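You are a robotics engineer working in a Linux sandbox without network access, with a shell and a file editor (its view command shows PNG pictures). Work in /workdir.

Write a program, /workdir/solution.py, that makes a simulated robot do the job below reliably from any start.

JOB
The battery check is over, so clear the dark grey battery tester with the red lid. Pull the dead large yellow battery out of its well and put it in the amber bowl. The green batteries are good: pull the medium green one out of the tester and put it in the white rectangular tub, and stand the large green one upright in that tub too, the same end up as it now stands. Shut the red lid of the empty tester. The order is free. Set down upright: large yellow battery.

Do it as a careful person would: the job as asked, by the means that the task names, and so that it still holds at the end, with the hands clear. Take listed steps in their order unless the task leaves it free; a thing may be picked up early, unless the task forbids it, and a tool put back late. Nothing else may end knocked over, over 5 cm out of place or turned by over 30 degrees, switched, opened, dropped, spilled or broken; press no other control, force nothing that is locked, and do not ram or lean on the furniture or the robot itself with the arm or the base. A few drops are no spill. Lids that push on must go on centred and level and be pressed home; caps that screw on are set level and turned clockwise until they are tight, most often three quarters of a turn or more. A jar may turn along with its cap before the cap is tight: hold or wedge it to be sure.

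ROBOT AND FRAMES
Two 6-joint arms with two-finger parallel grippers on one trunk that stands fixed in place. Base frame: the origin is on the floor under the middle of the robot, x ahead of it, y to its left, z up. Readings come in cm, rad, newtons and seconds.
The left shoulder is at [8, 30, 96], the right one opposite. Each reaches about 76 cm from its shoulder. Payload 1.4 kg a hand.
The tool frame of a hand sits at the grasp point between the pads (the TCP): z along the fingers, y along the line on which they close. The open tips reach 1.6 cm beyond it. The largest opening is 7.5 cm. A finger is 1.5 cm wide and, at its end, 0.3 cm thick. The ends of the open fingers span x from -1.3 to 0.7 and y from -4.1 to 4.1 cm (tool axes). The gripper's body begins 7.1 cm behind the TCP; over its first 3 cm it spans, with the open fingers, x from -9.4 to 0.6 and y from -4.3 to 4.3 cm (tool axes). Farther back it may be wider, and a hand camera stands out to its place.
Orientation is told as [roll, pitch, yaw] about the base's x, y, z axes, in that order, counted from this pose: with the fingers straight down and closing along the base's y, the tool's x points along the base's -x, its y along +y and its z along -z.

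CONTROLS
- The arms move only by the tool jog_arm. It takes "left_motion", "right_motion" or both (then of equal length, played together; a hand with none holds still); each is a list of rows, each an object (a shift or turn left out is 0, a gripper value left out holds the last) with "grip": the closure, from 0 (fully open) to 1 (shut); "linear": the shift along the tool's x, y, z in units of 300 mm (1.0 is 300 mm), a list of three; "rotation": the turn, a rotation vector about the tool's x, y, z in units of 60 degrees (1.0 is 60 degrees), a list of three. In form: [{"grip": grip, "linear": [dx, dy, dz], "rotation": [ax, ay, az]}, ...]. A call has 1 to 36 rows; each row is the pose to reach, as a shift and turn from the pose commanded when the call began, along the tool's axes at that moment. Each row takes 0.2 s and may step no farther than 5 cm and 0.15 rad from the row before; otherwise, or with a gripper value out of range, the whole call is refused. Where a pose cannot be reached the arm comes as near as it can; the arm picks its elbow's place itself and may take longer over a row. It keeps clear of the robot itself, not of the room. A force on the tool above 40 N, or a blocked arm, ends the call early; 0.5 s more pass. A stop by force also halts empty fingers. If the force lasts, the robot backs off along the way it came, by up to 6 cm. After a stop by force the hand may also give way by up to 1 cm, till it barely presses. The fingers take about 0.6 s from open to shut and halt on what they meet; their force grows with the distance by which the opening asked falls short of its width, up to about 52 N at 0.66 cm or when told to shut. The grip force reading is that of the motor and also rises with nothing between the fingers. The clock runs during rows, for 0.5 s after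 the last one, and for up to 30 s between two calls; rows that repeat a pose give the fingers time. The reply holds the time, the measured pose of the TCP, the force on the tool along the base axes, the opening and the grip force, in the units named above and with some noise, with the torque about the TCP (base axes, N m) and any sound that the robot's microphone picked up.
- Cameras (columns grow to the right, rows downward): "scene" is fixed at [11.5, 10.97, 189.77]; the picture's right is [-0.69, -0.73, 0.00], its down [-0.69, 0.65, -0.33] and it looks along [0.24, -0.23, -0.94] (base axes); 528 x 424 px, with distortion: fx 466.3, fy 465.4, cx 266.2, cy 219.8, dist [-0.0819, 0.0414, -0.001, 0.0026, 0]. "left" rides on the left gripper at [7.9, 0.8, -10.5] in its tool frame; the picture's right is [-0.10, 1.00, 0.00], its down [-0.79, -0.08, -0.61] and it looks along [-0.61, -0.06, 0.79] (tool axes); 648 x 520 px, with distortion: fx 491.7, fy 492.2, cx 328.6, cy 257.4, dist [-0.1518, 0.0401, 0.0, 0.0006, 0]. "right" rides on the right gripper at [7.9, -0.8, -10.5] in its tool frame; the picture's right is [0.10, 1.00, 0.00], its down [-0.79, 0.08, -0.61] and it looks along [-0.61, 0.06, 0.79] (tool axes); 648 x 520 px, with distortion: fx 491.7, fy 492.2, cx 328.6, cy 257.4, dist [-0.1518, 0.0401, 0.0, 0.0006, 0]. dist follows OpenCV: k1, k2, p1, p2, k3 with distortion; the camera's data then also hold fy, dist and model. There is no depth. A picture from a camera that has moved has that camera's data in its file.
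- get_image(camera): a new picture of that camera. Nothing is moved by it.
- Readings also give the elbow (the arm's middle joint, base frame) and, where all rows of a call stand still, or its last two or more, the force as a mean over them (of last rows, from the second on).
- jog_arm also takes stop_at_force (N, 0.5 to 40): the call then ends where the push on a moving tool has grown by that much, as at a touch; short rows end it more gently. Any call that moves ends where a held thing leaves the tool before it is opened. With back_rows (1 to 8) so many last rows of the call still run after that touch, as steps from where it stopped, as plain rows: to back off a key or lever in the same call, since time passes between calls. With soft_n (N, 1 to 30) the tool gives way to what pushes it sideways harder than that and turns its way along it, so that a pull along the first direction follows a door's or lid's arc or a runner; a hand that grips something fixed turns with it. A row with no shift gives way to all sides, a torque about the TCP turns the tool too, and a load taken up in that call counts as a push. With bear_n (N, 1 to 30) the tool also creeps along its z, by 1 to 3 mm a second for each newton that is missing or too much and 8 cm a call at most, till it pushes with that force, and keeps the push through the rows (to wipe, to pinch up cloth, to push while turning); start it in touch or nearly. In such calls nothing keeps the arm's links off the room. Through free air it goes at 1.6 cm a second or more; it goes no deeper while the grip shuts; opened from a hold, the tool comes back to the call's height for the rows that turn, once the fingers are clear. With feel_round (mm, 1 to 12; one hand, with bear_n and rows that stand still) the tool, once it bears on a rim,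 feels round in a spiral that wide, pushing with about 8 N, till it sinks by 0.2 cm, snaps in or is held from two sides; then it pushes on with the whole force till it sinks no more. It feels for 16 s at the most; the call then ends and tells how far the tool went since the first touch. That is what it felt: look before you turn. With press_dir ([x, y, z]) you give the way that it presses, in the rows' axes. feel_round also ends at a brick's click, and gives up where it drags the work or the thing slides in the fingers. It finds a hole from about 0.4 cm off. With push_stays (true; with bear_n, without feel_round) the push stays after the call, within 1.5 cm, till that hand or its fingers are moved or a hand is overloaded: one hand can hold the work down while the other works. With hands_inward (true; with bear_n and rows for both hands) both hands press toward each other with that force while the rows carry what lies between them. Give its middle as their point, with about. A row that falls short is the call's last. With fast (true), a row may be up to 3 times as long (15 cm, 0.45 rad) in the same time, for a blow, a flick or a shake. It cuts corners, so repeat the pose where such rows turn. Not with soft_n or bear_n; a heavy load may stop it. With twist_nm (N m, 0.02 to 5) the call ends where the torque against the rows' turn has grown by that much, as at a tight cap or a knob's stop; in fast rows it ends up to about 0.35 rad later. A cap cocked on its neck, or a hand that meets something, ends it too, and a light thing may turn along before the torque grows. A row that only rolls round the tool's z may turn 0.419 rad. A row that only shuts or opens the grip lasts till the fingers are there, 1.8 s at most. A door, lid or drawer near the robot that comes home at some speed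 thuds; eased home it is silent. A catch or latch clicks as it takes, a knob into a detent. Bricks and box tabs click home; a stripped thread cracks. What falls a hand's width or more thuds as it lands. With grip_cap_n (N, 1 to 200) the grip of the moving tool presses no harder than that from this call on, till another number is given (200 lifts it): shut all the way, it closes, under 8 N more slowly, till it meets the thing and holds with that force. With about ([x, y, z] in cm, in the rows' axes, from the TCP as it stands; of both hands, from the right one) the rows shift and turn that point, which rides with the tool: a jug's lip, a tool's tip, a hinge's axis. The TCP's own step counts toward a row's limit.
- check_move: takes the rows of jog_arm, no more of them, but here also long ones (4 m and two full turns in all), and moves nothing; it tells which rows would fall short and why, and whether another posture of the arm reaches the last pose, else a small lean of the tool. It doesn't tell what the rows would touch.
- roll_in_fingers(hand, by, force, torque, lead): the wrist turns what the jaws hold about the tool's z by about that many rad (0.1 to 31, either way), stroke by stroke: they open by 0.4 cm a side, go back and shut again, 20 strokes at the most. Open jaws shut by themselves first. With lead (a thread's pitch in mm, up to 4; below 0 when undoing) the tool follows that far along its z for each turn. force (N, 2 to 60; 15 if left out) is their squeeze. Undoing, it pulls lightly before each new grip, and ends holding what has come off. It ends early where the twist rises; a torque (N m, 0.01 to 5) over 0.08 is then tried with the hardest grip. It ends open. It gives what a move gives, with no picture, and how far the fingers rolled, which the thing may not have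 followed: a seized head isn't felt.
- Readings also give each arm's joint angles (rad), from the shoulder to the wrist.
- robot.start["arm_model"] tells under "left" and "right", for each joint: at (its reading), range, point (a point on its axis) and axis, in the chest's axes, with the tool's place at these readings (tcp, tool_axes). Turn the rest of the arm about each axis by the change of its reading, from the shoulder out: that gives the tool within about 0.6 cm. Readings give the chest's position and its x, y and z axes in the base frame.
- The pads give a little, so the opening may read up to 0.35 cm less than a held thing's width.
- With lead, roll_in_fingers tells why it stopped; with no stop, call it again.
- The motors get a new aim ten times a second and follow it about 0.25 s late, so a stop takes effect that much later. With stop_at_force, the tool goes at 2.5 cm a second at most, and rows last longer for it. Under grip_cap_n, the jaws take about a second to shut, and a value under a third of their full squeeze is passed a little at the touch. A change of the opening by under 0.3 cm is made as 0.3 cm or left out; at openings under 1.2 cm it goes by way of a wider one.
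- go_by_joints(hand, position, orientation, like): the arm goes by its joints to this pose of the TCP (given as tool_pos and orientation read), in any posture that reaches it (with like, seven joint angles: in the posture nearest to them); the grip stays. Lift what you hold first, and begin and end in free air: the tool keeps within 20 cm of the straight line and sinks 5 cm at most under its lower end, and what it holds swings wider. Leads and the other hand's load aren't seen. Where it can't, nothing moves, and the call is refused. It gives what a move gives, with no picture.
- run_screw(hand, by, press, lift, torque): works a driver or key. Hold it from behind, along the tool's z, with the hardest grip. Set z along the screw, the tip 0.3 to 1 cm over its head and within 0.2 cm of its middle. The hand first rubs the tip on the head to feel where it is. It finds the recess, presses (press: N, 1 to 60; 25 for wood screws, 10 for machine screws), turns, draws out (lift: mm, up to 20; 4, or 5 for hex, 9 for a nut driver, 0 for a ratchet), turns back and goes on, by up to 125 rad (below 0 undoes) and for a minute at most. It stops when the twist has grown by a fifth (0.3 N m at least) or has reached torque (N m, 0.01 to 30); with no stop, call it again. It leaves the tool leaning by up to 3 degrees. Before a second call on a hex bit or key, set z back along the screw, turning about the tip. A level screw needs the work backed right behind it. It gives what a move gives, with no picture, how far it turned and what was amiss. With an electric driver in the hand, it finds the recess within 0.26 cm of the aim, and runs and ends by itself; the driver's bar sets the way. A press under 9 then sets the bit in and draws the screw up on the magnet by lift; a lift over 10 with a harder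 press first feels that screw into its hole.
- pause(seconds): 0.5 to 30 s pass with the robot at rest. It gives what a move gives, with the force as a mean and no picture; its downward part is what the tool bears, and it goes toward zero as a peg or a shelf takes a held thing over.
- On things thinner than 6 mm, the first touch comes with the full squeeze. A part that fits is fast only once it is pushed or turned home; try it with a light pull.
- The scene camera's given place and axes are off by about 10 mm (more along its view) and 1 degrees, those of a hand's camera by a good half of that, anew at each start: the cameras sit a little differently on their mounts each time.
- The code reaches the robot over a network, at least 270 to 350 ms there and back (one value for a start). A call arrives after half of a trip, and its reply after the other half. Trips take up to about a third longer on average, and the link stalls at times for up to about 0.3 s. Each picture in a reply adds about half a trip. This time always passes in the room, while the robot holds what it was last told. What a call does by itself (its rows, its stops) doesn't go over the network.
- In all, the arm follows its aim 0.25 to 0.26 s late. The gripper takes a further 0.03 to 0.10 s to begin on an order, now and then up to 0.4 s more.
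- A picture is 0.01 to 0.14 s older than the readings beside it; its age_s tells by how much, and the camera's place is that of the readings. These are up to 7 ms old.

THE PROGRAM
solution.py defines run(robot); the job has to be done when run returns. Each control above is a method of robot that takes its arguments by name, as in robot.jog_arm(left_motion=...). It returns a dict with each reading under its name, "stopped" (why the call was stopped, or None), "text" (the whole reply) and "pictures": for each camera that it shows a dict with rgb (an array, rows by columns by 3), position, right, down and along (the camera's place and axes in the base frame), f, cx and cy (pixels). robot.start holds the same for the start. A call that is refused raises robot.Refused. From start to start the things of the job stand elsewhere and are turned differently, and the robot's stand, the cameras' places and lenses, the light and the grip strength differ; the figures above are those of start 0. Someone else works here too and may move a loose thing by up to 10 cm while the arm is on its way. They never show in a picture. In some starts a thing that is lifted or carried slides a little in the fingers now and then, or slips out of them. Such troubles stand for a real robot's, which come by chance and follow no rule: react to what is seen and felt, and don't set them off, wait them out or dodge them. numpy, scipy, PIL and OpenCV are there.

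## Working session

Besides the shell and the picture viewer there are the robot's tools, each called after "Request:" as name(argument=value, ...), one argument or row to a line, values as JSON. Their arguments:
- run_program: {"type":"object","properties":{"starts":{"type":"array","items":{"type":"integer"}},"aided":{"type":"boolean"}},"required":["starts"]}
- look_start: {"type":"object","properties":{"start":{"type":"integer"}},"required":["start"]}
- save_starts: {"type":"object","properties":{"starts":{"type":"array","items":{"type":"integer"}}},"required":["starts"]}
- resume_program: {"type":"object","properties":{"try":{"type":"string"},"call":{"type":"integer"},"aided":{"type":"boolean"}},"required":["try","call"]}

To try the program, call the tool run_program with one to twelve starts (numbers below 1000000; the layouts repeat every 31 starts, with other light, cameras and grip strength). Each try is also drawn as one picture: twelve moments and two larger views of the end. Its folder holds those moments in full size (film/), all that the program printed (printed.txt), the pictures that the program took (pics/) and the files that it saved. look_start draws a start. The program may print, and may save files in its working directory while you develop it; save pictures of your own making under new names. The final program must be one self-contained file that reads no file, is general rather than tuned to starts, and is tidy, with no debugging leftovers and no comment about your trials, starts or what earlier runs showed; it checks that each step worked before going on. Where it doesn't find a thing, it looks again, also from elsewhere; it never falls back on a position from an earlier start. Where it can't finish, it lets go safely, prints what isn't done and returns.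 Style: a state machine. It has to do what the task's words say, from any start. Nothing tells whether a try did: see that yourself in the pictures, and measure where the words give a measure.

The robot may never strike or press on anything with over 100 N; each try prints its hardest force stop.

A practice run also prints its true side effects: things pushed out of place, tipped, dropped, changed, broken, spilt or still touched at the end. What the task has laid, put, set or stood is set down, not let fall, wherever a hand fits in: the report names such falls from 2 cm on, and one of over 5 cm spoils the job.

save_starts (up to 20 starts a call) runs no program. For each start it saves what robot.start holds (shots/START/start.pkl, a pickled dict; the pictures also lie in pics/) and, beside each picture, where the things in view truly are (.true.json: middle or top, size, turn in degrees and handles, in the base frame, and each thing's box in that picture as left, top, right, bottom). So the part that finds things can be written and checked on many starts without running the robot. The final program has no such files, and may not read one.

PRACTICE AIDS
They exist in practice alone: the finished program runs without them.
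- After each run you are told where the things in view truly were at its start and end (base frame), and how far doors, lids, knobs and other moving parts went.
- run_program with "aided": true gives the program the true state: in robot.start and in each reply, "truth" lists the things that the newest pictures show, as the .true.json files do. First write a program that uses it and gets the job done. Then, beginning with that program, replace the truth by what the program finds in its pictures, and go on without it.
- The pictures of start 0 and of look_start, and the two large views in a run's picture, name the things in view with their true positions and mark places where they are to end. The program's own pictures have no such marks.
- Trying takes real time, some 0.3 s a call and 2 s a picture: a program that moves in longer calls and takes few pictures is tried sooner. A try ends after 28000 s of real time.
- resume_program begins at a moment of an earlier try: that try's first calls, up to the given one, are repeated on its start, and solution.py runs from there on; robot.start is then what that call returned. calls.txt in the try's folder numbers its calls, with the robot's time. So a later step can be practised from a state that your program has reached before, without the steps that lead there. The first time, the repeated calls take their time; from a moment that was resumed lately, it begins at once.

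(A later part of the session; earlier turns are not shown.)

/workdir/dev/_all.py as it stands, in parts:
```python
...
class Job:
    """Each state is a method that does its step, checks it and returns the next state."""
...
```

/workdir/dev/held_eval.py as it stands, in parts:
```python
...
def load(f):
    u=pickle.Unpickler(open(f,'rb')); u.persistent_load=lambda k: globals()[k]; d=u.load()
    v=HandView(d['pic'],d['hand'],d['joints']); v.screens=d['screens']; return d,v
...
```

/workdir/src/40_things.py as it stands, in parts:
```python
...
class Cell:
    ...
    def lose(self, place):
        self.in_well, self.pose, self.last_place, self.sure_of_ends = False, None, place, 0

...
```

```bash
cd /workdir && cat src/50_scene.py; sed -n 1,140p src/40_things.py
```

```text
# ---------------------------------------------------------------- the scene camera

class SceneView(View):
    """A picture from the fixed camera, in which the arms hide a part."""

    def __init__(self, picture, hands):
        super().__init__(picture)
        mask = np.zeros(self.hidden.shape, np.uint8)
        for hand in hands:
            for centre, radius in hand.body():
                pixels = (radius + (0.7 if hand.calibrated else 2)) * self.focal[0] / self.camera.inner(centre)[2]
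                cv2.circle(mask, tuple(int(value) for value in self.project(centre)), int(pixels), 1, -1)
        self.hidden = mask > 0


class Chart:
    """The counter as seen from straight above, true to scale at one height."""

    STEP, BORDER = 0.25, 14

    def __init__(self, view, height, middle=(55, 0), half=(25, 55)):
        self.places = self.grid(*np.add(half, self.BORDER)) + [middle[0], middle[1], COUNTER + height]
        self.pixels = view.project(self.places).astype(np.float32)
        self.seen = np.float32(view.shows(self.pixels))

    def grid(self, *half):
        x, y = (np.arange(-round(far / self.STEP), round(far / self.STEP) + 1) * self.STEP for far in half)
        return np.stack(np.meshgrid(x, y, [0.0], indexing="ij"), -1)[:, :, 0]

    def draw(self, image):
        return cv2.remap(np.float32(image), self.pixels, None, cv2.INTER_LINEAR)

    def mean(self, layer, kernel):
        """The layer's mean under a kernel that is set on every place. It shrinks where little is seen."""
        kernel = np.float32(kernel / np.abs(kernel).sum())
        total, weight = (cv2.filter2D(np.float32(image), -1, mask, borderType=cv2.BORDER_CONSTANT)
                         for image, mask in ((layer * self.seen, kernel), (self.seen, np.abs(kernel))))
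        return total / (0.85 * weight + 0.15)

    def peak(self, score):
        inside = (slice(int(self.BORDER / self.STEP), -int(self.BORDER / self.STEP)),) * 2
        best = np.unravel_index(score[inside].argmax(), score[inside].shape)
        return score[inside][best], np.r_[self.places[inside][best][:2], COUNTER]


def find_bowl(view, *region):
    """The bowl is an orange disc. Gives how well it shows, and its pose."""
    chart = Chart(view, Bowl.HEIGHT - 0.3, *region)
    radius = norm(chart.grid(12, 12)) - Bowl.RADIUS
    orange = chart.draw(view.maps["orange"])
    rim = chart.mean(orange, (-2 < radius) & (radius < -0.2)) - chart.mean(orange, (0 < radius) & (radius < 1.8))
    score, place = chart.peak(0.7 * rim + 0.3 * chart.mean(orange, radius < 0))
    return score, level(place)


def find_tub(view, *region):
    """The tub is a rectangle of straight edges round a pale, smooth floor. Gives how well it shows, and its pose."""
    chart = Chart(view, Tub.HEIGHT - 0.3, *region)
    light = chart.draw(view.maps["pale"])
    slope = np.gradient(light, axis=0) + 1j * np.gradient(light, axis=1)
    lines = slope ** 2 / (np.abs(slope) ** 2 + 0.02 ** 2)
    grid, options = chart.grid(13, 13), []
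    plain = (np.abs(slope) < 0.02) & (light > np.percentile(light, 90) - 0.55)
    batteries = cv2.dilate(chart.draw(view.maps["green"]), np.ones((11, 11), np.uint8)) > 0.5
    floor = chart.mean(plain | batteries, norm(grid) < Tub.HALF[1] - 2)
    for yaw in np.arange(0, 180, 4) * DEG:
        inside = Tub.HALF - np.abs(level(0 * UP, yaw).inner(grid)[..., :2])
        band = np.exp(-0.5 * ((inside.min(-1) - 0.2) / 0.35) ** 2) * np.sign(inside[..., 1] - inside[..., 0])
        score, place = chart.peak(chart.mean((lines * np.exp(-2j * yaw)).real, band) * ramp(floor, 0, 0.6))
        options.append((score, level(place, yaw)))
    return max(options, key=lambda option: option[0])


def find_tester(view, model, lid, known):
    """The tester is fitted with the middle of its lid on each red patch. Gives how well it shows, and its pose."""
    starts = []
    for pixel, _ in blobs(view, "red", 5, known)[:8]:
        place = view.on_plane(pixel, COUNTER + lid[2])
        for yaw in np.arange(-180, 180, 15) * DEG if place is not None else ():
            guess = level(place - rot(yaw * UP) @ lid, yaw)
            shift, contrast = slide(view, model, guess, 10, 1)
            shifted = view.on_plane(pixel + shift, place[2])
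            starts.append((contrast, guess if shifted is None else guess.shifted(shifted - place)))
    spread = spread_of([2, 2, 0], [0, 0, 0.2])
    options = [fit([(view, model)], guess, guess.outer(Tester.MIDDLE), spread, (6, 4, 3, 3))[::-1]
               for _, guess in sorted(starts, key=lambda pair: pair[0])[-4:]]
    return max(options, key=lambda option: option[0], default=(0, None))


def spot_tester(view, model, lid, known):
    """The same for a hand's picture, whose camera may be tilted otherwise than it is read."""
    starts = []
    for (pixel, _), yaw, error in product(blobs(view, "red", 15, known)[:4], range(-60, 61, 15), (-3, 0, 3)):
        place = view.on_plane(pixel, COUNTER + lid[2] + error)
        if place is not None:
            guess = level(place - rot(yaw * DEG * UP) @ lid, yaw * DEG)
            starts.append((slide(view, model, guess, 48, 4)[1], guess))
    sights = [sight_tester(view, model, guess, 48) for _, guess in sorted(starts, key=lambda pair: pair[0])[-6:]]
    pose, found = max(sights, key=lambda pair: pair[1], default=(ORIGIN, 0))
    pose = pose.turned(between(pose.R[:, 2], UP), view.camera.p)
    return found, level(np.r_[pose.p[:2], COUNTER], bearing(pose.R[:, 0]))


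def above_or_beside(height, top, beside):
    """Distance from an upright solid, given the height of a point and how far it is beside the solid."""
    above = height - top
    return np.where((above > 0) & (beside > 0), np.hypot(above, beside), np.maximum(above, beside))


class Scene:
    """What is known of the things on the counter, and how pictures update it."""

    def __init__(self, robot, hands):
        self.robot, self.hands, self.cells = robot, hands, job_cells()
        self.tester, self.tub, self.bowl = Tester(), Tub(), Bowl()
        self.counter = None

    # ---- what is known

    def home(self, cell):
        return getattr(self, cell.home)

    def others(self, cell):
        return [other for other in self.cells if other is not cell and other.pose is not None]

    def is_done(self, cell):
        """A battery that has slipped into its home is not done: it has yet to be set down."""
        return (cell.set_down and cell.pose is not None and self.home(cell).depth(cell.pose.p) > 0
                and (stands(cell.pose) or not cell.upright))

    def is_by_wall(self, cell):
        """Whether a loose battery is in the tub or the bowl, or close beside one of them."""
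        return not cell.in_well and max(home.depth(cell.pose.p) for home in (self.tub, self.bowl)) > -7

    def floor_at(self, points):
        in_bowl = self.bowl.depth(points)
        return (COUNTER + Tub.FLOOR * (self.tub.depth(points) > 0) + 2.5 * (self.tester.depth(points) > 0.5)
                + (Bowl.FLOOR + 3 * ramp(-in_bowl, -5, 0) ** 2) * (in_bowl > Bowl.WALL))

    def room(self, points, cell):
        """How far the points are from walls, tester and other batteries, less the doubt about their places."""
        high, rooms = points[..., 2] - COUNTER, []
        for home in (self.tub, self.bowl):
            beside = np.abs(home.depth(points) - home.WALL / 2) - home.WALL / 2
            rooms.append(above_or_beside(high, home.HEIGHT, beside) - 0.7)
        for other in self.others(cell):
            if not (other.in_well and cell.in_well):
                local = other.pose.inner(points)
                beside = norm(local[..., :2]) - other.radius
                rooms.append(above_or_beside(np.abs(local[..., 2]), other.length / 2, beside) - 0.4)
        x, y, _ = np.moveaxis(self.tester.pose.inner(points), -1, 0)
        for back, front, wide, top in self.tester.blocks()[:1 if cell.in_well else 3]:
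            rooms.append(above_or_beside(high, top, np.max([x - back, front - x, np.abs(y) - wide], 0)) - 0.3)
        return np.min(rooms, 0)

    def is_counter(self, spot):
        """Whether the counter, which is much paler than the floor, reaches well round this spot."""
        view = self.counter
        ring = view.project([spot + far * heading(angle) for far in (3, 5.5) for angle in np.arange(12) * 30 * DEG])
        pale = np.percentile(view.maps["pale"], 90) - 0.6
        return np.mean(view.shows(ring) & (sample(view.maps["pale"], ring) > pale)) > 0.9

    # ---- the tester, the tub and the bowl

    def look(self):
        return SceneView(self.robot.get_image(camera="scene")["pictures"]["scene"], self.hands)

    def find(self, view, thing, *region):
        if thing is self.tester:
            finder = spot_tester if isinstance(view, HandView) else find_tester
            reddish = [self.bowl] if self.bowl.pose else []
            return max((finder(view, thing.model(self.cells, lid), thing.on_lid(lid, 2.5), reddish)
                        for lid in {thing.lid, Tester.LID_OPEN}), key=lambda option: option[0])
        return (find_tub if thing is self.tub else find_bowl)(view, *region)

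    def relocate(self, thing, pose):
        """Give a thing a new pose. The batteries in it go along."""
        for cell in self.cells:
            if thing is self.tester and cell.in_well:
                cell.pose = level(pose.outer(cell.well))
            elif thing is self.home(cell) and self.is_done(cell) and norm(pose.p - thing.pose.p) > 1:
                cell.pose = cell.pose.shifted(pose.p - thing.pose.p)
        thing.pose = pose

    def survey(self, view, things, strictness=1.0):
        """Find these things anew. Gives those that did not show."""
        missing = []
        for thing in things:
            score, pose = self.find(view, thing)
            if score > strictness * thing.LEAST_SCORE:
                self.relocate(thing, pose)
            else:
                missing.append(thing)
        return missing

    def follow(self, home):
        """Look whether the tub or bowl, which the arm may partly hide, has been moved. If so, take its new place."""
        view = self.look()
        (here, _), (best, pose) = (self.find(view, home, home.pose.p, (far, far)) for far in (1.5, 12))
        moved = best > max(here + 0.15, home.LEAST_SCORE)
        if moved:
            self.relocate(home, pose)
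        return moved

    def see_tester(self, view, model=None):
        """Update the tester from a hand's picture. Gives its pose as this picture shows it."""
        model, known = model or self.tester.model(self.cells), self.tester.pose
        pose, found = fit([(view, model)], known, known.outer(Tester.MIDDLE), spread_of([1] * 3, [0.02, 0.02, 0.04]))
        if found < 0.6:
            pose, found = max((pose, found), sight_tester(view, model, known, 240), key=lambda pair: pair[1])
        if found < 0.5:
            raise Setback("the tester is not where it was")
        upright = level(0 * UP, bearing(pose.R[:, 0]))
        self.tester.pose = upright.shifted(pose.outer(Tester.MIDDLE) - upright.outer(Tester.MIDDLE))
        for cell in self.cells:
            if cell.in_well:
                cell.pose = level(pose.outer(cell.well))
        return pose

    def see_lid(self, view):
        self.tester.lid = lid_angle(view, self.tester, self.see_tester(view, Model(Tester.BODY)))

    # ---- the batteries

    def see_well(self, view, cell):
        """Update the tester, and look whether this battery is in its well."""
        pose = self.see_tester(view)
        cell.in_well = label_share(view, Model(cell.parts(cell.well, "plain") + Tester.BODY), pose, 1) > 0.15
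        cell.pose = level(pose.outer(cell.well)) if cell.in_well else None
        return cell.in_well

    def check_well(self, view, cell):
        """Look whether a lost battery has gone back into its well. A picture tells little about its distance."""
        seat = level(self.see_tester(view).outer(cell.well))
        self.screen(view, cell)
        pose, found = sight_resting(view, cell, seat, 1)
        off = pose.p - seat.p
        seated = norm(off) < 2.8 and norm(without(off, unit(seat.p - view.camera.p))) < 0.6
        if found > 0.5 and seated and end_evidence(view, cell, seat) >= 0:
            cell.in_well, cell.pose, cell.sure_of_ends = True, seat, np.inf

    def screen(self, view, cell):
        """Tell the view what may hide a part of this battery."""
        view.screens = [(home.WALLS, home.pose) for home in (self.tub, self.bowl)]
        view.screens += [(self.tester.model([]), self.tester.pose)]
        view.screens += [(other.model, other.pose) for other in self.others(cell)]

    def over_floor(self, cell, pose):
        """How far a battery in this pose is above the nearest height at which it could rest there."""
        floors = self.floor_at(pose.outer(np.vstack([cell.core, cell.rims])))
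        return min(pose.p[2] - cell.height(pose) - floors, key=abs)

    def grounded(self, view, cell, pose):
        """From afar, the floor under a lying battery tells more about its distance than its size does."""
        ray = pose.p - view.camera.p
        share = 0.7 if lies(pose) and norm(ray) > 25 else 0
        return pose.shifted(-share * self.over_floor(cell, pose) * ray / min(ray[2], -1))

    def overlaps(self, cell, pose):
        """Whether a battery in this pose would run through another one."""
        return any(norm(pose.outer(cell.core)[:, None] - other.pose.outer(other.core)).min()
                   < 0.65 * (cell.radius + other.radius) for other in self.others(cell))

    def in_sight(self, view, cell):
        """How much of a battery the view should show."""
        self.screen(view, cell)
        return view.sees(cell.pose.outer(cell.rims)).mean()

    def see_cell(self, view, cell, may_hide=False):
        """Update a battery from a hand's picture. Gives whether it is about where it was, or may be hidden there."""
        place = cell.pose.p
        if cell.in_well:
            there = self.see_well(view, cell)
        else:
            hidden = self.in_sight(view, cell) < 0.4
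            pose, found = sight_resting(view, cell, cell.pose, 1.5)
            if may_hide and hidden and found < 0.7:
                return True
            lies_still = lies(pose) and norm(pose.p - place) < 0.7
            there = found > (0.25 if lies_still else 0.4) and abs(self.over_floor(cell, pose)) < 2.5
            cell.pose = self.grounded(view, cell, pose)
            cell.weigh_ends(end_evidence(view, cell, pose))
        if not there:
            cell.lose(place)
        return there

    def spot(self, view, cell):
        """Search a hand's picture for a lost battery. One that the picture's edge cuts off needs another look.

        A battery that has not been taken yet still has its proper end up.
        """
        self.screen(view, cell)
        for pixel, area in blobs(view, cell.colour, 12, self.others(cell))[:5]:
            middle = view.on_plane(pixel, COUNTER + 2.5)
            if middle is None or norm(middle - view.camera.p) > 60 or view.on_plane(pixel, COUNTER + 7) is None:
                continue
            if 0.15 < area / (2 * cell.radius * cell.label * (view.focal[0] / norm(middle - view.camera.p)) ** 2) < 2.5:
                sights = spot_cell(view, cell, pixel, self.floor_at(middle))
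                pose, found = next((sight for sight in sights if not self.overlaps(cell, sight[0])), (None, 0))
                if found > 0.55 and abs(self.over_floor(cell, pose)) < 1.7:
                    cell.last_place = pose.p
                    if view.shows(view.project(pose.outer(cell.rims))).mean() > 0.85:
                        cell.pose = self.grounded(view, cell, pose)
                        cell.weigh_ends(end_evidence(view, cell, pose) + 3 * pose.R[2, 2] * (not cell.times_taken))
                    return

    def take_stock(self, view):
        """Check the loose batteries that a hand's picture should show, and search it for the lost ones."""
        for cell in self.cells:
            if cell.pose is not None and not cell.in_well:
                if self.in_sight(view, cell) > 0.6 and norm(cell.pose.p - view.camera.p) < 42:
                    self.see_cell(view, cell)
        for cell in self.cells:
            if cell.pose is None:
                self.spot(view, cell)

    def patches(self, cell):
        """Places where the scene camera shows the colour of a lost battery, the likeliest first."""
        view = self.look()
        near = self.tester.pose.p if cell.last_place is None else cell.last_place
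        places = [view.on_plane(pixel, COUNTER + cell.radius)
                  for pixel, area in blobs(view, cell.colour, 4, self.others(cell)) if area < 900]
        return sorted((place for place in places if norm(place - near) < 35), key=lambda place: norm(place - near))


# ---------------------------------------------------------------- the things of the job

class Cell:
    """A battery. Its pose is that of its middle, with z toward the banded end."""

    def __init__(self, name, colour, radius, length, label, well, home, upright):
        self.name, self.colour, self.radius, self.length = name, colour, radius, length
        self.label, self.well, self.home, self.upright = label, well, home, upright
        self.in_well, self.set_down, self.times_taken = well is not None, False, 0
        self.sure_of_ends = np.inf if self.in_well else 0
        self.pose = self.last_place = None
        self.model = Model(self.parts(np.zeros(3), "bare"))
        self.rims = np.array([radius * heading(angle) + share * length * UP
                              for angle in np.arange(8) * 45 * DEG for share in (-0.5, 0, 0.5)])
        self.core = np.linspace(-UP, UP, 5) * (length / 2 - radius)

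    def lose(self, place):
        self.in_well, self.pose, self.last_place, self.sure_of_ends = False, None, place, 0

    def weigh_ends(self, evidence):
        """Add up what the pictures say about which end is which, and turn the pose round if they are against it."""
        if self.sure_of_ends < 2 or evidence < 0:
            self.sure_of_ends += evidence
        if self.sure_of_ends < 0:
            self.pose, self.sure_of_ends = end_for_end(self, self.pose), -self.sure_of_ends

    def span(self, kind):
        """How far apart the fingers stay in this kind of grasp."""
        return self.length if kind == "ends" else 2 * self.radius

    def is_secure(self, held):
        """Whether the fingertips reach well past the battery's end."""
        return abs(held.inner(1.6 * UP)[2]) < self.length / 2 - 0.8

    def release_opening(self, held):
        return FULL_OPENING if abs(held.R[1, 2]) > 0.7 else 2 * self.radius + 1.8

    def released(self, pose):
        """Where the battery comes to rest when it is let go: one that leans a little rocks onto its end."""
        axis = pose.R[:, 2]
        if abs(axis[2]) < 0.8:
            return pose.turned(between(axis, axis * [1, 1, 0]), pose.p)
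        end = np.sign(axis[2]) * axis
        return Pose(pose.p + self.length / 2 * (UP - end), np.eye(3) if axis[2] > 0 else FINGERS_DOWN)

    def height(self, pose):
        """How high the middle is over the floor when the battery rests like this."""
        return self.length / 2 * abs(pose.R[2, 2]) + self.radius * norm(pose.R[:2, 2])

    def parts(self, middle, ends):
        """The label, the band above it and the metal foot."""
        foot, top = middle[2] - self.length / 2, middle[2] + self.length / 2
        return [Cylinder(self.colour, self.radius, foot + 0.04, foot + self.label, middle[:2]),
                Cylinder(ends, self.radius, foot + self.label, top - 0.15, middle[:2]),
                Cylinder(ends, self.radius - 0.03, foot, foot + 0.04, middle[:2])]


class Tester:
    """The battery tester. Its frame lies on the counter under the lid's hinge, x pointing behind it."""

    NAME, LEAST_SCORE = "tester", 0.5
    HINGE = np.array([0, 0, 7.7])
    MIDDLE = np.array([-3, 0, 5.0])
    LID_OPEN, LID_AJAR = 100 * DEG, 4 * DEG
    BODY = [Box("dark", [-7.89, -5.97, 0], [0.38, 5.97, 1.07]),
            Box("dark", [-7.89, -5.97, 1], [-5.93, 5.97, 2.52]),
            Box("dark", [-0.4, -2.93, 1], [0.4, 2.93, 7.2]),
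            Box("pale", [-7.6, -5.21, 2.52], [-5.83, 1.55, 2.54]),
            Cylinder("dark", 2.13, 1, 2.79, (-3, 3.4)),
            Cylinder("dark", 1.68, 1, 3.93, (-3, -0.8)),
            Cylinder("dark", 1.08, 1, 3.8, (-3, -4.09))]

    def __init__(self):
        self.pose, self.lid = None, self.LID_OPEN

    def lid_parts(self, angle):
        pose = Pose(self.HINGE, rot([0, angle, 0]))
        return [Box("red", [-4.56, -5.51, -0.11], [0.29, 5.51, 0.15], pose),
                Box("red", [-6.17, -1.44, -0.11], [-4.46, 1.44, 0.15], pose)]

    def on_lid(self, angle, far):
        """The point of the lid's middle line that far from the hinge, in the tester's frame."""
        return self.HINGE + far * np.array([-np.cos(angle), 0, np.sin(angle)])

    def model(self, cells, lid=None):
        held = [part for cell in cells if cell.in_well for part in cell.parts(cell.well, "plain")]
        return Model(self.BODY + self.lid_parts(self.lid if lid is None else lid) + held)

    def blocks(self):
        """Back, front, half width and height of the base, the wells and the lid."""
        tab = self.on_lid(self.lid, 6.2)
        return [(0.4, -7.9, 6, 2.5), (0.4, -5.1, 5.5, 3.9), (max(0.4, tab[0]), min(-0.4, tab[0]), 5.5, tab[2] + 0.2)]

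    def depth(self, points):
        """How far inside the base the points lie, seen from above."""
        return ([4.15, 6] - np.abs(self.pose.inner(points)[..., :2] + [3.75, 0])).min(-1)


class Tub:
    """The white rectangular tub, with its long side along x."""

    NAME, LEAST_SCORE = "tub", 0.47
    HALF = np.array([10.0, 7.0])
    HEIGHT, FLOOR, WALL = 4.0, 0.4, 0.8
    WALLS = Model([Box("plain", [-10, -7, 0], [10, -6.7, 4]), Box("plain", [-10, 6.7, 0], [10, 7, 4]),
                   Box("plain", [-10, -7, 0], [-9.7, 7, 4]), Box("plain", [9.7, -7, 0], [10, 7, 4])])

    def __init__(self):
        self.pose = None

    def spots(self):
        return self.pose.outer([[x, y, self.FLOOR] for x in (-5.5, -4, -2, 0, 2, 4, 5.5) for y in (-2.5, 0, 2.5)])

    def depth(self, points):
        """How far inside the rim the points lie, seen from above."""
        return (self.HALF - np.abs(self.pose.inner(points)[..., :2])).min(-1)


class Bowl:
    """The shallow amber bowl."""

    NAME, LEAST_SCORE = "bowl", 0.55
    RADIUS, HEIGHT, FLOOR, WALL = 9.8, 4.5, 0.7, 2.5
    WALLS = Model([Box("plain", [4.7, -2.5, -3.2], [9.8, 2.5, -2.9], Pose(0 * UP, rot(yaw * UP) @ rot([0, -0.66, 0])))
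                   for yaw in np.arange(12) * 30 * DEG])

    def __init__(self):
        self.pose = None
        self.rims = np.array([9.2 * heading(angle) + 4 * UP for angle in np.arange(16) * 22.5 * DEG])

    def spots(self):
        ring = [2 * heading(angle) for angle in np.arange(8) * 45 * DEG]
        return self.pose.outer([0 * UP] + ring) + self.FLOOR * UP

    def depth(self, points):
        """How far inside the rim the points lie, seen from above."""
        return self.RADIUS - norm(self.pose.inner(points)[..., :2])


def job_cells():
```

```bash
cd /workdir && python3 - <<'E'
import os,re
for d in ('082_start809','082_start1015'):
    calls=[l.split() for l in open(f'runs/{d}/calls.txt')]
    g=[c for c in calls if c[-1]=='get_image']
    pics=sorted(f[:-4] for f in os.listdir(f'runs/{d}/pics') if f.endswith('png') and not f.startswith('000'))
    print(d,len(g),len(pics)); print(' '.join(f'{c[0]}@{float(c[1]):.0f}:{p}' for c,p in zip(g,pics)))
E
sed -n 88,102p runs/082_start809/calls.txt | tr '\n' ';'; ls runs/082_start809/film
```

```text
082_start809 77 77
7@15:009_scene 9@21:012_left 11@24:014_left 12@24:015_scene 15@37:020_right 17@39:022_right 18@40:023_scene 21@48:027_right 28@56:035_right 33@67:042_scene 36@77:046_left 43@85:054_left 46@88:058_left 49@92:062_left 53@98:067_left 54@99:068_scene 56@105:071_left 57@107:072_scene 72@128:090_left 75@135:094_left 82@143:102_left 90@154:111_left 96@167:118_scene 97@169:119_scene 99@173:121_left 101@177:123_left 103@180:126_left 105@186:128_left 107@191:131_left 109@194:133_left 111@200:135_scene 112@202:136_scene 114@206:138_left 116@208:140_left 118@212:142_left 121@223:146_right 124@235:150_left 126@242:152_left 128@249:155_scene 129@251:156_scene 131@255:158_left 133@261:160_left 135@268:163_scene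 136@270:164_scene 138@274:166_left 140@278:168_left 142@285:171_scene 143@287:172_scene 145@291:174_left 147@294:176_left 149@297:178_left 152@308:182_right 155@320:185_left 157@328:188_left 159@334:190_scene 162@343:193_left 169@350:200_left 175@356:207_left 177@358:209_left 185@368:217_left 186@370:218_scene 188@375:220_left 200@395:233_left 204@409:237_right 211@416:245_right 213@419:247_right 217@425:251_right 218@426:252_scene 221@433:255_right 222@434:256_scene 235@453:269_right 238@462:273_left 245@480:280_left 252@493:288_left 254@498:290_scene 256@503:292_right 258@505:294_right
082_start1015 76 76
5@11:007_scene 7@17:010_left 9@20:012_left 10@21:013_scene 13@32:017_right 15@34:019_right 16@35:020_scene 19@42:024_right 24@48:030_right 26@51:033_right 33@60:041_right 34@62:042_scene 36@68:045_right 37@69:046_scene 48@87:060_right 52@100:066_left 59@108:074_left 65@117:081_left 66@118:082_scene 68@123:084_left 69@124:085_scene 84@145:102_left 87@151:106_left 93@158:113_left 98@166:118_left 99@168:119_scene 105@182:126_scene 106@183:127_scene 108@189:129_left 111@201:133_left 115@214:138_left 120@229:144_left 124@242:149_left 129@256:155_left 133@269:160_left 139@286:167_left 143@298:171_left 148@313:177_left 152@326:182_left 157@340:188_left 161@353:192_left 166@368:198_left 170@380:203_left 176@397:209_left 180@410:214_left 185@424:220_left 189@437:224_left 194@452:230_left 198@464:234_left 203@479:240_left 207@492:244_left 212@507:250_left 216@519:254_left 221@534:260_left 225@547:264_left 230@562:270_left 234@574:274_left 239@589:279_left 243@602:284_left 248@616:289_left 252@629:294_left 257@644:299_left 261@656:303_left 266@671:309_left 270@684:313_left 275@698:319_left 279@711:323_left 284@726:328_left 288@739:333_left 293@753:338_left 296@762:341_left 303@779:349_left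 311@792:357_left 313@797:359_scene 315@804:361_right 318@813:364_left
88 152.2 s jog_arm;89 153.2 s jog_arm;90 153.5 s get_image;91 156.3 s jog_arm;92 157.9 s jog_arm;93 160.1 s jog_arm;94 161.7 s jog_arm;95 166.4 s jog_arm;96 166.7 s get_image;97 168.7 s get_image;98 172.9 s jog_arm;99 173.2 s get_image;100 176.9 s jog_arm;101 177.2 s get_image;102 179.9 s jog_arm;00_0s.png
01_31s.png
02_67s.png
03_97s.png
04_128s.png
05_169s.png
06_249s.png
07_285s.png
08_352s.png
09_412s.png
10_458s.png
11_509s.png
```

```bash
cd /workdir && cat > solution.py <<'E'
def run(robot):
    s=robot.start
    print({k:s[k] for k in s if k.startswith('left_') or k in('clock','stopped')})
    r=robot.get_image(camera='left')
    print([(t['name'],t['centre'],t.get('tilt')) for t in r['truth'] if 'batter' in t['name']])
E
python3 - <<'E'
import json
for n in ('102_left','111_left'):
    print(json.load(open(f'/workdir/runs/082_start809/pics/{n}.json')))
E
```

```text
{'position': [50.95, 22.09, 96.13], 'right': [0.2249, 0.9736, 0.0394], 'down': [-0.0269, -0.0343, 0.999], 'along': [0.974, -0.2257, 0.0185], 'f': 491.7, 'cx': 328.6, 'cy': 257.4, 'fy': 492.2, 'dist': [-0.1518, 0.0401, 0.0, 0.0006, 0], 'model': 'radial', 'age_s': 0.04}
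{'position': [54.42, 21.35, 99.66], 'right': [0.2203, 0.9747, 0.0359], 'down': [-0.056, -0.0241, 0.9981], 'along': [0.9739, -0.222, 0.0492], 'f': 491.7, 'cx': 328.6, 'cy': 257.4, 'fy': 492.2, 'dist': [-0.1518, 0.0401, 0.0, 0.0006, 0], 'model': 'radial', 'age_s': 0.039}
```

Request:
resume_program(
  try="082_start809",
  call=89,
  aided=true,
)

```text
start 809: the program ran to its end; ended at 154 s after 1 calls; force stops 0; side effects: d cell3 is still touched; picture: runs/084_start809/film.png
truly, at the start (base frame, cm): large battery middle [67.0, 18.4, 95.6], turned -90.0 degrees; amber bowl middle [60.0, 37.0, 93.6], turned 85.0 degrees; medium battery middle [67.0, 14.2, 96.2], turned -90.0 degrees; battery tub middle [60.8, -12.8, 93.4], turned -81.0 degrees; large battery middle [54.0, 11.7, 94.4], turned -51.0 degrees; battery tester lid middle [70.4, 15.0, 101.3], turned to 100.0 degrees (shut 0.0, open 100.0); battery tester middle [66.2, 15.0, 95.0], turned -90.0 degrees; led candle middle [75.6, -12.7, 99.3], turned 60.0 degrees; led candle middle [74.1, 52.4, 99.4], turned 10.0 degrees; headlamp band middle [69.0, -60.7, 93.1], its own corners [[63.3, -58.0, 91.5], [64.1, -50.4, 91.5], [64.1, -50.4, 94.7], [63.3, -58.0, 94.7]], 18% lying open; bunch of bananas middle [77.8, -37.6, 107.7], turned -90.0 degrees; banana stand middle [80.2, -35.8, 106.5], turned -90.0 degrees
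truly, at the end (base frame, cm): large battery middle [67.0, 18.3, 97.2], turned -87.0 degrees; amber bowl middle [60.0, 37.0, 93.6], turned 85.0 degrees; medium battery middle [66.7, 14.3, 96.2], turned -88.0 degrees; battery tub middle [60.8, -12.8, 93.4], turned -81.0 degrees; large battery middle [60.3, -8.9, 94.8], turned -77.0 degrees; battery tester lid middle [70.2, 15.2, 101.3], turned to 100.0 degrees (shut 0.0, open 100.0); battery tester middle [65.9, 15.1, 95.0], turned -88.0 degrees; led candle middle [75.6, -12.7, 99.3], turned 60.0 degrees; led candle middle [74.1, 52.4, 99.4], turned 10.0 degrees; headlamp switch middle [61.7, -54.0, 98.2], slid to -0.0 (shut 0.0, open 0.2); headlamp head middle [61.0, -53.9, 95.0], turned to 0.0 degrees (shut 0.0, open 60.0); tap lever middle [106.4, 19.9, 106.8], turned to 0.0 degrees (shut 0.0, open 35.0); headlamp middle [65.4, -54.4, 95.8], turned -96.0 degrees; tail cap middle [60.5, -70.7, 107.2], turned -160.0 degrees; short flashlight switch middle [59.9, -68.9, 95.8], slid to -0.0 (shut 0.0, open 0.2)
truly, parts that move: battery tester lid turns from 0 (shut) to 100 (open) degrees: 100 at the start, 100 to 100 on the way, 100 at the end; two-way radio weather key slides from 0 (shut) to 2 (open) mm: -0 at the start, -0 to -0 on the way, -0 at the end; two-way radio talk key slides from 0 (shut) to 2 (open) mm: -0 at the start, -0 to -0 on the way, -0 at the end; tap lever turns from 0 (shut) to 35 (open) degrees: 0 at the start, 0 to 0 on the way, 0 at the end; headlamp switch slides from 0 (shut) to 2 (open) mm: -0 at the start, -0 to -0 on the way, -0 at the end; headlamp head turns from 0 (shut) to 60 (open) degrees: 0 at the start, 0 to 0 on the way, 0 at the end; short flashlight switch slides from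 0 (shut) to 2 (open) mm: -0 at the start, -0 to -0 on the way, -0 at the end
{'stopped': None, 'clock': 153.2, 'left_tool_pos': [67.32, 18.49, 100.23], 'left_orientation': [-0.075, -0.958, -0.106], 'left_ft_force': [7.2, -0.7, 1.0], 'left_moment': [-0.03, 0.13, 0.02], 'left_width': 3.29, 'left_finger_force': 0.6, 'left_joint angles': [0.178, 0.757, 0.0, 0.958, 0.468, 1.555, 0.042], 'left_elbow': [25.82, 26.4, 115.2]}
[('large battery', [67.0, 18.2, 97.2], 5), ('medium battery', [66.7, 14.3, 96.2], 0), ('battery tub', [60.8, -12.8, 93.4], 0), ('large battery', [60.3, -8.9, 94.8], 0), ('battery tester lid', [70.2, 15.2, 101.3], None), ('battery tester', [65.9, 15.1, 95.0], 0)]
```

Request:
resume_program(
  try="082_start809",
  call=91,
  aided=true,
)

```text
start 809: the program ran to its end; ended at 157 s after 1 calls; force stops 0; side effects: d cell3 is still touched; picture: runs/085_start809/film.png
truly, at the start (base frame, cm): large battery middle [67.0, 18.4, 95.6], turned -90.0 degrees; amber bowl middle [60.0, 37.0, 93.6], turned 85.0 degrees; medium battery middle [67.0, 14.2, 96.2], turned -90.0 degrees; battery tub middle [60.8, -12.8, 93.4], turned -81.0 degrees; large battery middle [54.0, 11.7, 94.4], turned -51.0 degrees; battery tester lid middle [70.4, 15.0, 101.3], turned to 100.0 degrees (shut 0.0, open 100.0); battery tester middle [66.2, 15.0, 95.0], turned -90.0 degrees; led candle middle [75.6, -12.7, 99.3], turned 60.0 degrees; led candle middle [74.1, 52.4, 99.4], turned 10.0 degrees; headlamp band middle [69.0, -60.7, 93.1], its own corners [[63.3, -58.0, 91.5], [64.1, -50.4, 91.5], [64.1, -50.4, 94.7], [63.3, -58.0, 94.7]], 18% lying open; bunch of bananas middle [77.8, -37.6, 107.7], turned -90.0 degrees; banana stand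 middle [80.2, -35.8, 106.5], turned -90.0 degrees
truly, at the end (base frame, cm): large battery middle [67.1, 18.2, 97.2], turned -87.0 degrees; amber bowl middle [60.0, 37.0, 93.6], turned 85.0 degrees; medium battery middle [66.7, 14.3, 96.2], turned -88.0 degrees; battery tub middle [60.8, -12.8, 93.4], turned -81.0 degrees; large battery middle [60.3, -8.9, 94.8], turned -77.0 degrees; battery tester lid middle [70.2, 15.2, 101.3], turned to 100.0 degrees (shut 0.0, open 100.0); battery tester middle [65.9, 15.1, 95.0], turned -88.0 degrees; led candle middle [75.6, -12.7, 99.3], turned 60.0 degrees; led candle middle [74.1, 52.4, 99.4], turned 10.0 degrees; headlamp switch middle [61.7, -54.0, 98.2], slid to -0.0 (shut 0.0, open 0.2); headlamp head middle [61.0, -53.9, 95.0], turned to 0.0 degrees (shut 0.0, open 60.0); tap lever middle [106.4, 19.9, 106.8], turned to 0.0 degrees (shut 0.0, open 35.0); headlamp middle [65.4, -54.4, 95.8], turned -96.0 degrees; tail cap middle [60.5, -70.7, 107.2], turned -160.0 degrees; short flashlight switch middle [59.9, -68.9, 95.8], slid to -0.0 (shut 0.0, open 0.2)
truly, parts that move: battery tester lid turns from 0 (shut) to 100 (open) degrees: 100 at the start, 100 to 100 on the way, 100 at the end; headlamp switch slides from 0 (shut) to 2 (open) mm: -0 at the start, -0 to -0 on the way, -0 at the end; headlamp head turns from 0 (shut) to 60 (open) degrees: 0 at the start, 0 to 0 on the way, 0 at the end; tap lever turns from 0 (shut) to 35 (open) degrees: 0 at the start, 0 to 0 on the way, 0 at the end; short flashlight switch slides from 0 (shut) to 2 (open) mm: -0 at the start, -0 to -0 on the way, -0 at the end
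{'stopped': None, 'clock': 156.3, 'left_tool_pos': [67.42, 18.53, 100.2], 'left_orientation': [-0.077, -0.971, -0.105], 'left_ft_force': [7.2, -0.7, 2.5], 'left_moment': [-0.03, 0.13, 0.01], 'left_width': 3.17, 'left_finger_force': 55.5, 'left_joint angles': [0.178, 0.749, 0.0, 0.983, 0.438, 1.555, 0.042], 'left_elbow': [25.62, 26.5, 115.3]}
[('large battery', [67.1, 18.2, 97.2], 6), ('medium battery', [66.7, 14.3, 96.2], 0), ('battery tub', [60.8, -12.8, 93.4], 0), ('large battery', [60.3, -8.9, 94.8], 0), ('battery tester lid', [70.2, 15.2, 101.3], None), ('battery tester', [65.9, 15.1, 95.0], 0)]
```

Request:
resume_program(
  try="082_start809",
  call=92,
  aided=true,
)

```text
start 809: the program ran to its end; ended at 158 s after 1 calls; force stops 0; side effects: none; picture: runs/086_start809/film.png
truly, at the start (base frame, cm): large battery middle [67.0, 18.4, 95.6], turned -90.0 degrees; amber bowl middle [60.0, 37.0, 93.6], turned 85.0 degrees; medium battery middle [67.0, 14.2, 96.2], turned -90.0 degrees; battery tub middle [60.8, -12.8, 93.4], turned -81.0 degrees; large battery middle [54.0, 11.7, 94.4], turned -51.0 degrees; battery tester lid middle [70.4, 15.0, 101.3], turned to 100.0 degrees (shut 0.0, open 100.0); battery tester middle [66.2, 15.0, 95.0], turned -90.0 degrees; led candle middle [75.6, -12.7, 99.3], turned 60.0 degrees; led candle middle [74.1, 52.4, 99.4], turned 10.0 degrees; headlamp band middle [69.0, -60.7, 93.1], its own corners [[63.3, -58.0, 91.5], [64.1, -50.4, 91.5], [64.1, -50.4, 94.7], [63.3, -58.0, 94.7]], 18% lying open; bunch of bananas middle [77.8, -37.6, 107.7], turned -90.0 degrees; banana stand middle [80.2, -35.8, 106.5], turned -90.0 degrees
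truly, at the end (base frame, cm): large battery middle [68.7, 29.4, 93.0], turned -107.0 degrees; amber bowl middle [60.0, 37.0, 93.6], turned 85.0 degrees; medium battery middle [66.7, 14.3, 96.2], turned -88.0 degrees; battery tub middle [60.8, -12.8, 93.4], turned -81.0 degrees; large battery middle [60.3, -8.9, 94.8], turned -77.0 degrees; battery tester lid middle [70.1, 15.2, 101.3], turned to 100.0 degrees (shut 0.0, open 100.0); battery tester middle [65.9, 15.1, 95.0], turned -88.0 degrees; led candle middle [75.6, -12.7, 99.3], turned 60.0 degrees; led candle middle [74.1, 52.4, 99.4], turned 10.0 degrees; headlamp switch middle [61.7, -54.0, 98.2], slid to -0.0 (shut 0.0, open 0.2); headlamp head middle [61.0, -53.9, 95.0], turned to 0.0 degrees (shut 0.0, open 60.0); tap lever middle [106.4, 19.9, 106.8], turned to 0.0 degrees (shut 0.0, open 35.0); headlamp middle [65.4, -54.4, 95.8], turned -96.0 degrees; tail cap middle [60.5, -70.7, 107.2], turned -160.0 degrees; short flashlight switch middle [59.9, -68.9, 95.8], slid to -0.0 (shut 0.0, open 0.2)
truly, parts that move: battery tester lid turns from 0 (shut) to 100 (open) degrees: 100 at the start, 100 to 100 on the way, 100 at the end; headlamp switch slides from 0 (shut) to 2 (open) mm: -0 at the start, -0 to -0 on the way, -0 at the end; headlamp head turns from 0 (shut) to 60 (open) degrees: 0 at the start, 0 to 0 on the way, 0 at the end; tap lever turns from 0 (shut) to 35 (open) degrees: 0 at the start, 0 to 0 on the way, 0 at the end; short flashlight switch slides from 0 (shut) to 2 (open) mm: -0 at the start, -0 to -0 on the way, -0 at the end
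{'stopped': None, 'clock': 157.9, 'left_tool_pos': [67.5, 18.47, 100.23], 'left_orientation': [-0.075, -0.976, -0.105], 'left_ft_force': [6.0, -0.4, 1.7], 'left_mean force': [6.71, -1.25, 1.87], 'left_moment': [0.03, 0.13, 0.0], 'left_width': 4.07, 'left_finger_force': 0.0, 'left_joint angles': [0.178, 0.749, 0.0, 0.986, 0.431, 1.557, 0.042], 'left_elbow': [25.59, 26.5, 115.39]}
[('large battery', [68.7, 29.4, 93.0], 90), ('medium battery', [66.7, 14.3, 96.2], 0), ('battery tub', [60.8, -12.8, 93.4], 0), ('large battery', [60.3, -8.9, 94.8], 0), ('battery tester lid', [70.1, 15.2, 101.3], None), ('battery tester', [65.9, 15.1, 95.0], 0)]
```

```bash
cd /workdir && cat > dev/fresh.py <<'E'


_Job_init=Job.__init__
def _init(self,robot):
    _Job_init(self,robot)
    T=robot.start['clock']
    out,done={True:(('large yellow battery','large green battery'),('large green battery',)),
              False:([c.name for c in self.cells],('large green battery','large yellow battery'))}[T<175]
    for c in self.cells:
        if c.name in out: c.lose(None); c.times_taken=1
        if c.name in done: c.set_down=True
    self.CELL_TRIES=14
Job.__init__=_init
E
./mk.sh dev/fresh.py; sed -n 100,106p runs/082_start1015/calls.txt; sed -n 140,314p src/40_things.py
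```

```text
2235 solution.py
100 171.5 s jog_arm
101 173.0 s jog_arm
102 174.8 s jog_arm
103 176.3 s jog_arm
104 181.2 s jog_arm
105 181.5 s get_image
106 183.4 s get_image
def job_cells():
    return [Cell("large green battery", "green", 1.62, 6.1, 4.8, None, "tub", True),
            Cell("large yellow battery", "yellow", 1.62, 6.1, 4.85, np.array([-3, 3.4, 4.25]), "bowl", True),
            Cell("medium green battery", "green", 1.27, 5.0, 3.9, np.array([-3, -0.8, 4.8]), "tub", False)]


def sight_tester(view, model, guess, span):
    """Fit the tester in a hand's picture, searching span pixels round the guess."""
    shift, _ = slide(view, model, guess, span, 4)
    turn = view.camera.R @ (np.array([-shift[1], shift[0], 0]) / view.focal[0])
    guess = guess.turned(turn, view.camera.p)
    return fit([(view, model)], guess, guess.outer(Tester.MIDDLE), spread_of([1.5] * 3, [0.08] * 3))


def lid_angle(view, tester, pose):
    """The angle at which the lid's outline meets most red edges."""
    def match(angle):
        _, pixels, normals, ranks = trace(view, tester.model([], angle), pose)
        red = (ranks == 0) & view.shows(pixels)
        inner, outer = (sample(view.maps["red"], pixels[red] + side * normals[red]) for side in (-2.5, 2.5))
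        return (inner - outer).sum() / (red.sum() + 20)

    return max(np.arange(0, 101) * DEG, key=match)


def sight_cell(view, cell, guess, shifts, turns, axes=np.eye(3)):
    """Fit a battery in a hand's picture near a guess; shifts and turns (in these axes) tell how near.

    The label has to show its colour, unless a known battery is seen end on, where glare washes it out.
    """
    ray = guess.p - view.camera.p
    pixels_per_cm = view.focal[0] / norm(ray)
    labels, spread = view.label_view(cell.colour, norm(ray)), spread_of(shifts, turns, axes)
    starts = []
    for scale in (0.86, 0.93, 1, 1.07, 1.15):
        start = guess.shifted((scale - 1) * ray)
        shift, contrast = slide(labels, cell.model, start, 1.5 * pixels_per_cm, max(2, int(pixels_per_cm / 12)))
        starts.append((contrast, start.shifted(view.camera.R[:, :2] @ shift * scale / pixels_per_cm)))
    reaches = np.maximum(3, np.round(pixels_per_cm * np.array([0.4, 0.3, 0.2, 0.14, 0.1])))
    fits = [fit([(labels, cell.model)], guess, guess.p, spread, reaches, start)
            for _, start in sorted(starts, key=lambda pair: pair[0])[-3:]]
    pose, found = max(fits, key=lambda pair: pair[1] - 0.02 * norm((pair[0].p - guess.p) @ axes / shifts) ** 2)
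    end_on = cell.pose is not None and abs(unit(ray) @ pose.R[:, 2]) > 0.85
    return pose, found * (end_on or label_share(view, cell.model, pose, 0) > 0.2)


def sight_held(view, cell, held):
    """A battery's pose in the tool frame. It may have slid down, or swung round the pads, since it was last seen.

    Edges alone can be matched a band's width off, so the label has to lie on its colour as well.
    """
    def score(pose, found):
        change = 0.04 * norm(pose.p - last.p) + 0.4 * norm(pose.R[:, 2] - last.R[:, 2])
        return found + label_share(labels, cell.model, pose, 0, least=0.1) - change

    tool, last = view.tool, view.tool @ held
    labels = view.label_view(cell.colour, norm(last.p - view.camera.p))
    guesses = [last.shifted(-far * UP) for far in (0, 1.4, 2.8)]
    guesses += [last.turned(swing * DEG * tool.R[:, 1], tool.p) for swing in (-20, 20, -40, 40)]
    sights = [sight_cell(view, cell, guess, [0.7, 0.2, 0.7], [0.04, 0.15, 0.04], tool.R) for guess in guesses]
    pose, _ = max([(last, 0.45)] + [sight for sight in sights if sight[1] > 0.5], key=lambda sight: score(*sight))
    return tool.inverse() @ pose


def stands(pose):
    return pose.R[2, 2] > 0.975


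def on_end(pose):
    return abs(pose.R[2, 2]) > 0.975


def lies(pose):
    return abs(pose.R[2, 2]) < 0.25


def has_moved(pose, before, far, angle):
    return norm(pose.p - before.p) > far or pose.R[:, 2] @ before.R[:, 2] < np.cos(angle)


def sight_resting(view, cell, guess, doubt):
    """Fit a battery that stands, lies or leans within doubt cm of a guess."""
    turns = [0.02, 0.02, 0] if on_end(guess) else [0.06, 0.06, 0.25] if lies(guess) else [0.2, 0.2, 0.2]
    pose, found = sight_cell(view, cell, guess, [doubt, doubt, 0.35 if lies(guess) else 0.6], turns)
    if on_end(pose):
        pose = Pose(pose.p, np.eye(3) if stands(pose) else FINGERS_DOWN)
    return pose, found


def end_for_end(cell, pose):
    """The pose that leaves the label where it is and has the band at its other end."""
    return pose.turned(np.pi * pose.R[:, 0], pose.outer([0, 0, (cell.label - cell.length) / 2]))


def plus_mark(view, cell, pose):
    """How clearly the ring beyond the label bears a mark in the label's colour, from 0 to 1."""
    facing = bearing(pose.inner(view.camera.p))
    heights = cell.label - cell.length / 2 + np.linspace(0.35, 0.85, 6)
    points = pose.outer([cell.radius * heading(facing + turn) + height * UP
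                         for height, turn in product(heights, np.linspace(-76, 76, 39) * DEG)])
    r, g, b = (sample(layer, view.project(points)) for layer in np.moveaxis(view.image, 2, 0))
    tints, seen = (g - (r if cell.colour == "green" else b)) / (g + 12), view.sees(points)
    marks = [ring[shown] - np.percentile(ring[shown], 70)
             for ring, shown in zip(tints.reshape(6, -1), seen.reshape(6, -1)) if shown.sum() > 6]
    return ramp(np.percentile(np.concatenate(marks), 98.5), 0.07, 0.2) if marks else 0.0


def bare_edges(view, cell, pose):
    """The share of the outline of a battery's band and foot that lies on sharp edges, however faint."""
    points, pixels, normals, ranks = trace(view, cell.model, pose)
    bare = (ranks == Model.BARE) & view.sees(pose.outer(points))
    pixels, normals = pixels[bare, None], normals[bare, None]
    reach = 4.5 + 0.13 * view.focal[0] / norm(pose.p - view.camera.p)
    across = pixels + np.arange(-reach, reach + 0.1, 0.5)[:, None] * normals
    profile = np.mean([sample(view.maps["pale"], across + along * normals @ [[0, 1], [-1, 0]])
                       for along in np.linspace(-3, 3, 5)], 0)
    slope = profile[:, 6:] - profile[:, :-6]
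    sharp = np.abs(slope[:, 6:-6] - (slope[:, :-12] + slope[:, 12:]) / 2).max(1)
    return (ramp(sharp, 0.015, 0.05).sum() + 0.8 * 4) / (len(sharp) + 4)


def end_evidence(view, cell, pose):
    """How much a picture says that a battery has its band where the pose has it, and not at the other end."""
    this, other = (bare_edges(view, cell, way) + 0.5 * plus_mark(view, cell, way)
                   for way in (pose, end_for_end(cell, pose)))
    return this - other


def spot_cell(view, cell, pixel, floor):
    """Fits of a battery to a patch of its colour, the best first. Standing is likeliest, then lying, then leaning."""
    distance = norm(view.on_plane(pixel, floor + cell.radius) - view.camera.p)
    labels, pixels_per_cm = view.label_view(cell.colour, distance), view.focal[0] / distance

    def guess(tilt, yaw):
        pose = Pose(0 * UP, rot(yaw * DEG * UP) @ rot([0, tilt * DEG, 0]))
        to_middle = (cell.length - cell.label) / 2 * pose.R[:, 2]
        label = view.on_plane(pixel, floor + cell.height(pose) - to_middle[2])
        pose = pose.shifted(label + to_middle)
        shift, contrast = slide(labels, cell.model, pose, 2 * pixels_per_cm, max(2, int(pixels_per_cm / 7)))
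        shifted = view.on_plane(pixel + shift, label[2])
        return contrast, pose if shifted is None else pose.shifted(shifted - label)

    groups = [[guess(0, 0), guess(180, 0)], [guess(90, yaw) for yaw in range(0, 360, 20)],
              [guess(tilt, yaw) for tilt in (30, 55, 125) for yaw in range(0, 360, 30)]]
    sights = [sight_resting(view, cell, pose, 3) for group in groups
              for _, pose in sorted(group, key=lambda pair: pair[0])[-4:]]
    return sorted(sights, key=lambda pair: -pair[1] - 0.16 * on_end(pair[0]) - 0.1 * lies(pair[0]))


def label_share(view, model, pose, if_unseen, least=0.35):
    """How much of a label, the model's first part, shows its colour where the picture should show it."""
    part, eye = model.parts[0], pose.inner(view.camera.p)
    across = np.linspace(-0.8, 0.8, 7) * part.radius
    points = np.stack(np.meshgrid(across, across, np.linspace(*part.ends, 12)[1:-1]), -1).reshape(-1, 3)
    points = points[norm(points[:, :2]) < 0.85 * part.radius] + part.centre
    pixels = view.project(pose.outer(points))
    seen = view.sees(pose.outer(points)) & (model.cast(eye, points)[1] == 0)
    return np.mean(sample(view.maps[part.colour], pixels[seen]) > least) if seen.sum() > 10 else if_unseen


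def blobs(view, colour, size, known):
    """Middle pixel and area of each patch of a colour, the largest first.

    Gaps and patches under size pixels across are ignored, and the known things are left out.
    """
    mask = ((view.maps[colour] > 0.4) & ~view.hidden).astype(np.uint8)
    for thing in known:
        corners = view.project(thing.pose.outer(1.15 * thing.rims)).astype(np.int32)
        cv2.fillConvexPoly(mask, cv2.convexHull(corners), 0)
    mask = cv2.morphologyEx(mask, cv2.MORPH_CLOSE, np.ones((size | 1, size | 1), np.uint8))
    _, _, stats, middles = cv2.connectedComponentsWithStats(mask)
    areas = stats[1:, cv2.CC_STAT_AREA]
    return [(middles[1 + i], areas[i]) for i in np.argsort(-areas) if areas[i] >= size ** 2]
```

```bash
cd /workdir && python3 - <<'E'
import cv2,numpy as np
ims=[]
for n in ('129_left','133_left','138_left','144_left','149_left','155_left'):
    im=cv2.imread(f'runs/082_start1015/pics/{n}.png')[::-1,::-1].copy(); cv2.putText(im,n,(5,25),0,0.8,(255,0,255),2); ims.append(im)
M=np.vstack([np.hstack(ims[:3]),np.hstack(ims[3:])]); cv2.imwrite('v/a.png',cv2.resize(M,None,fx=0.75,fy=0.75,interpolation=cv2.INTER_AREA))
E
```

```text
(no output)
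```

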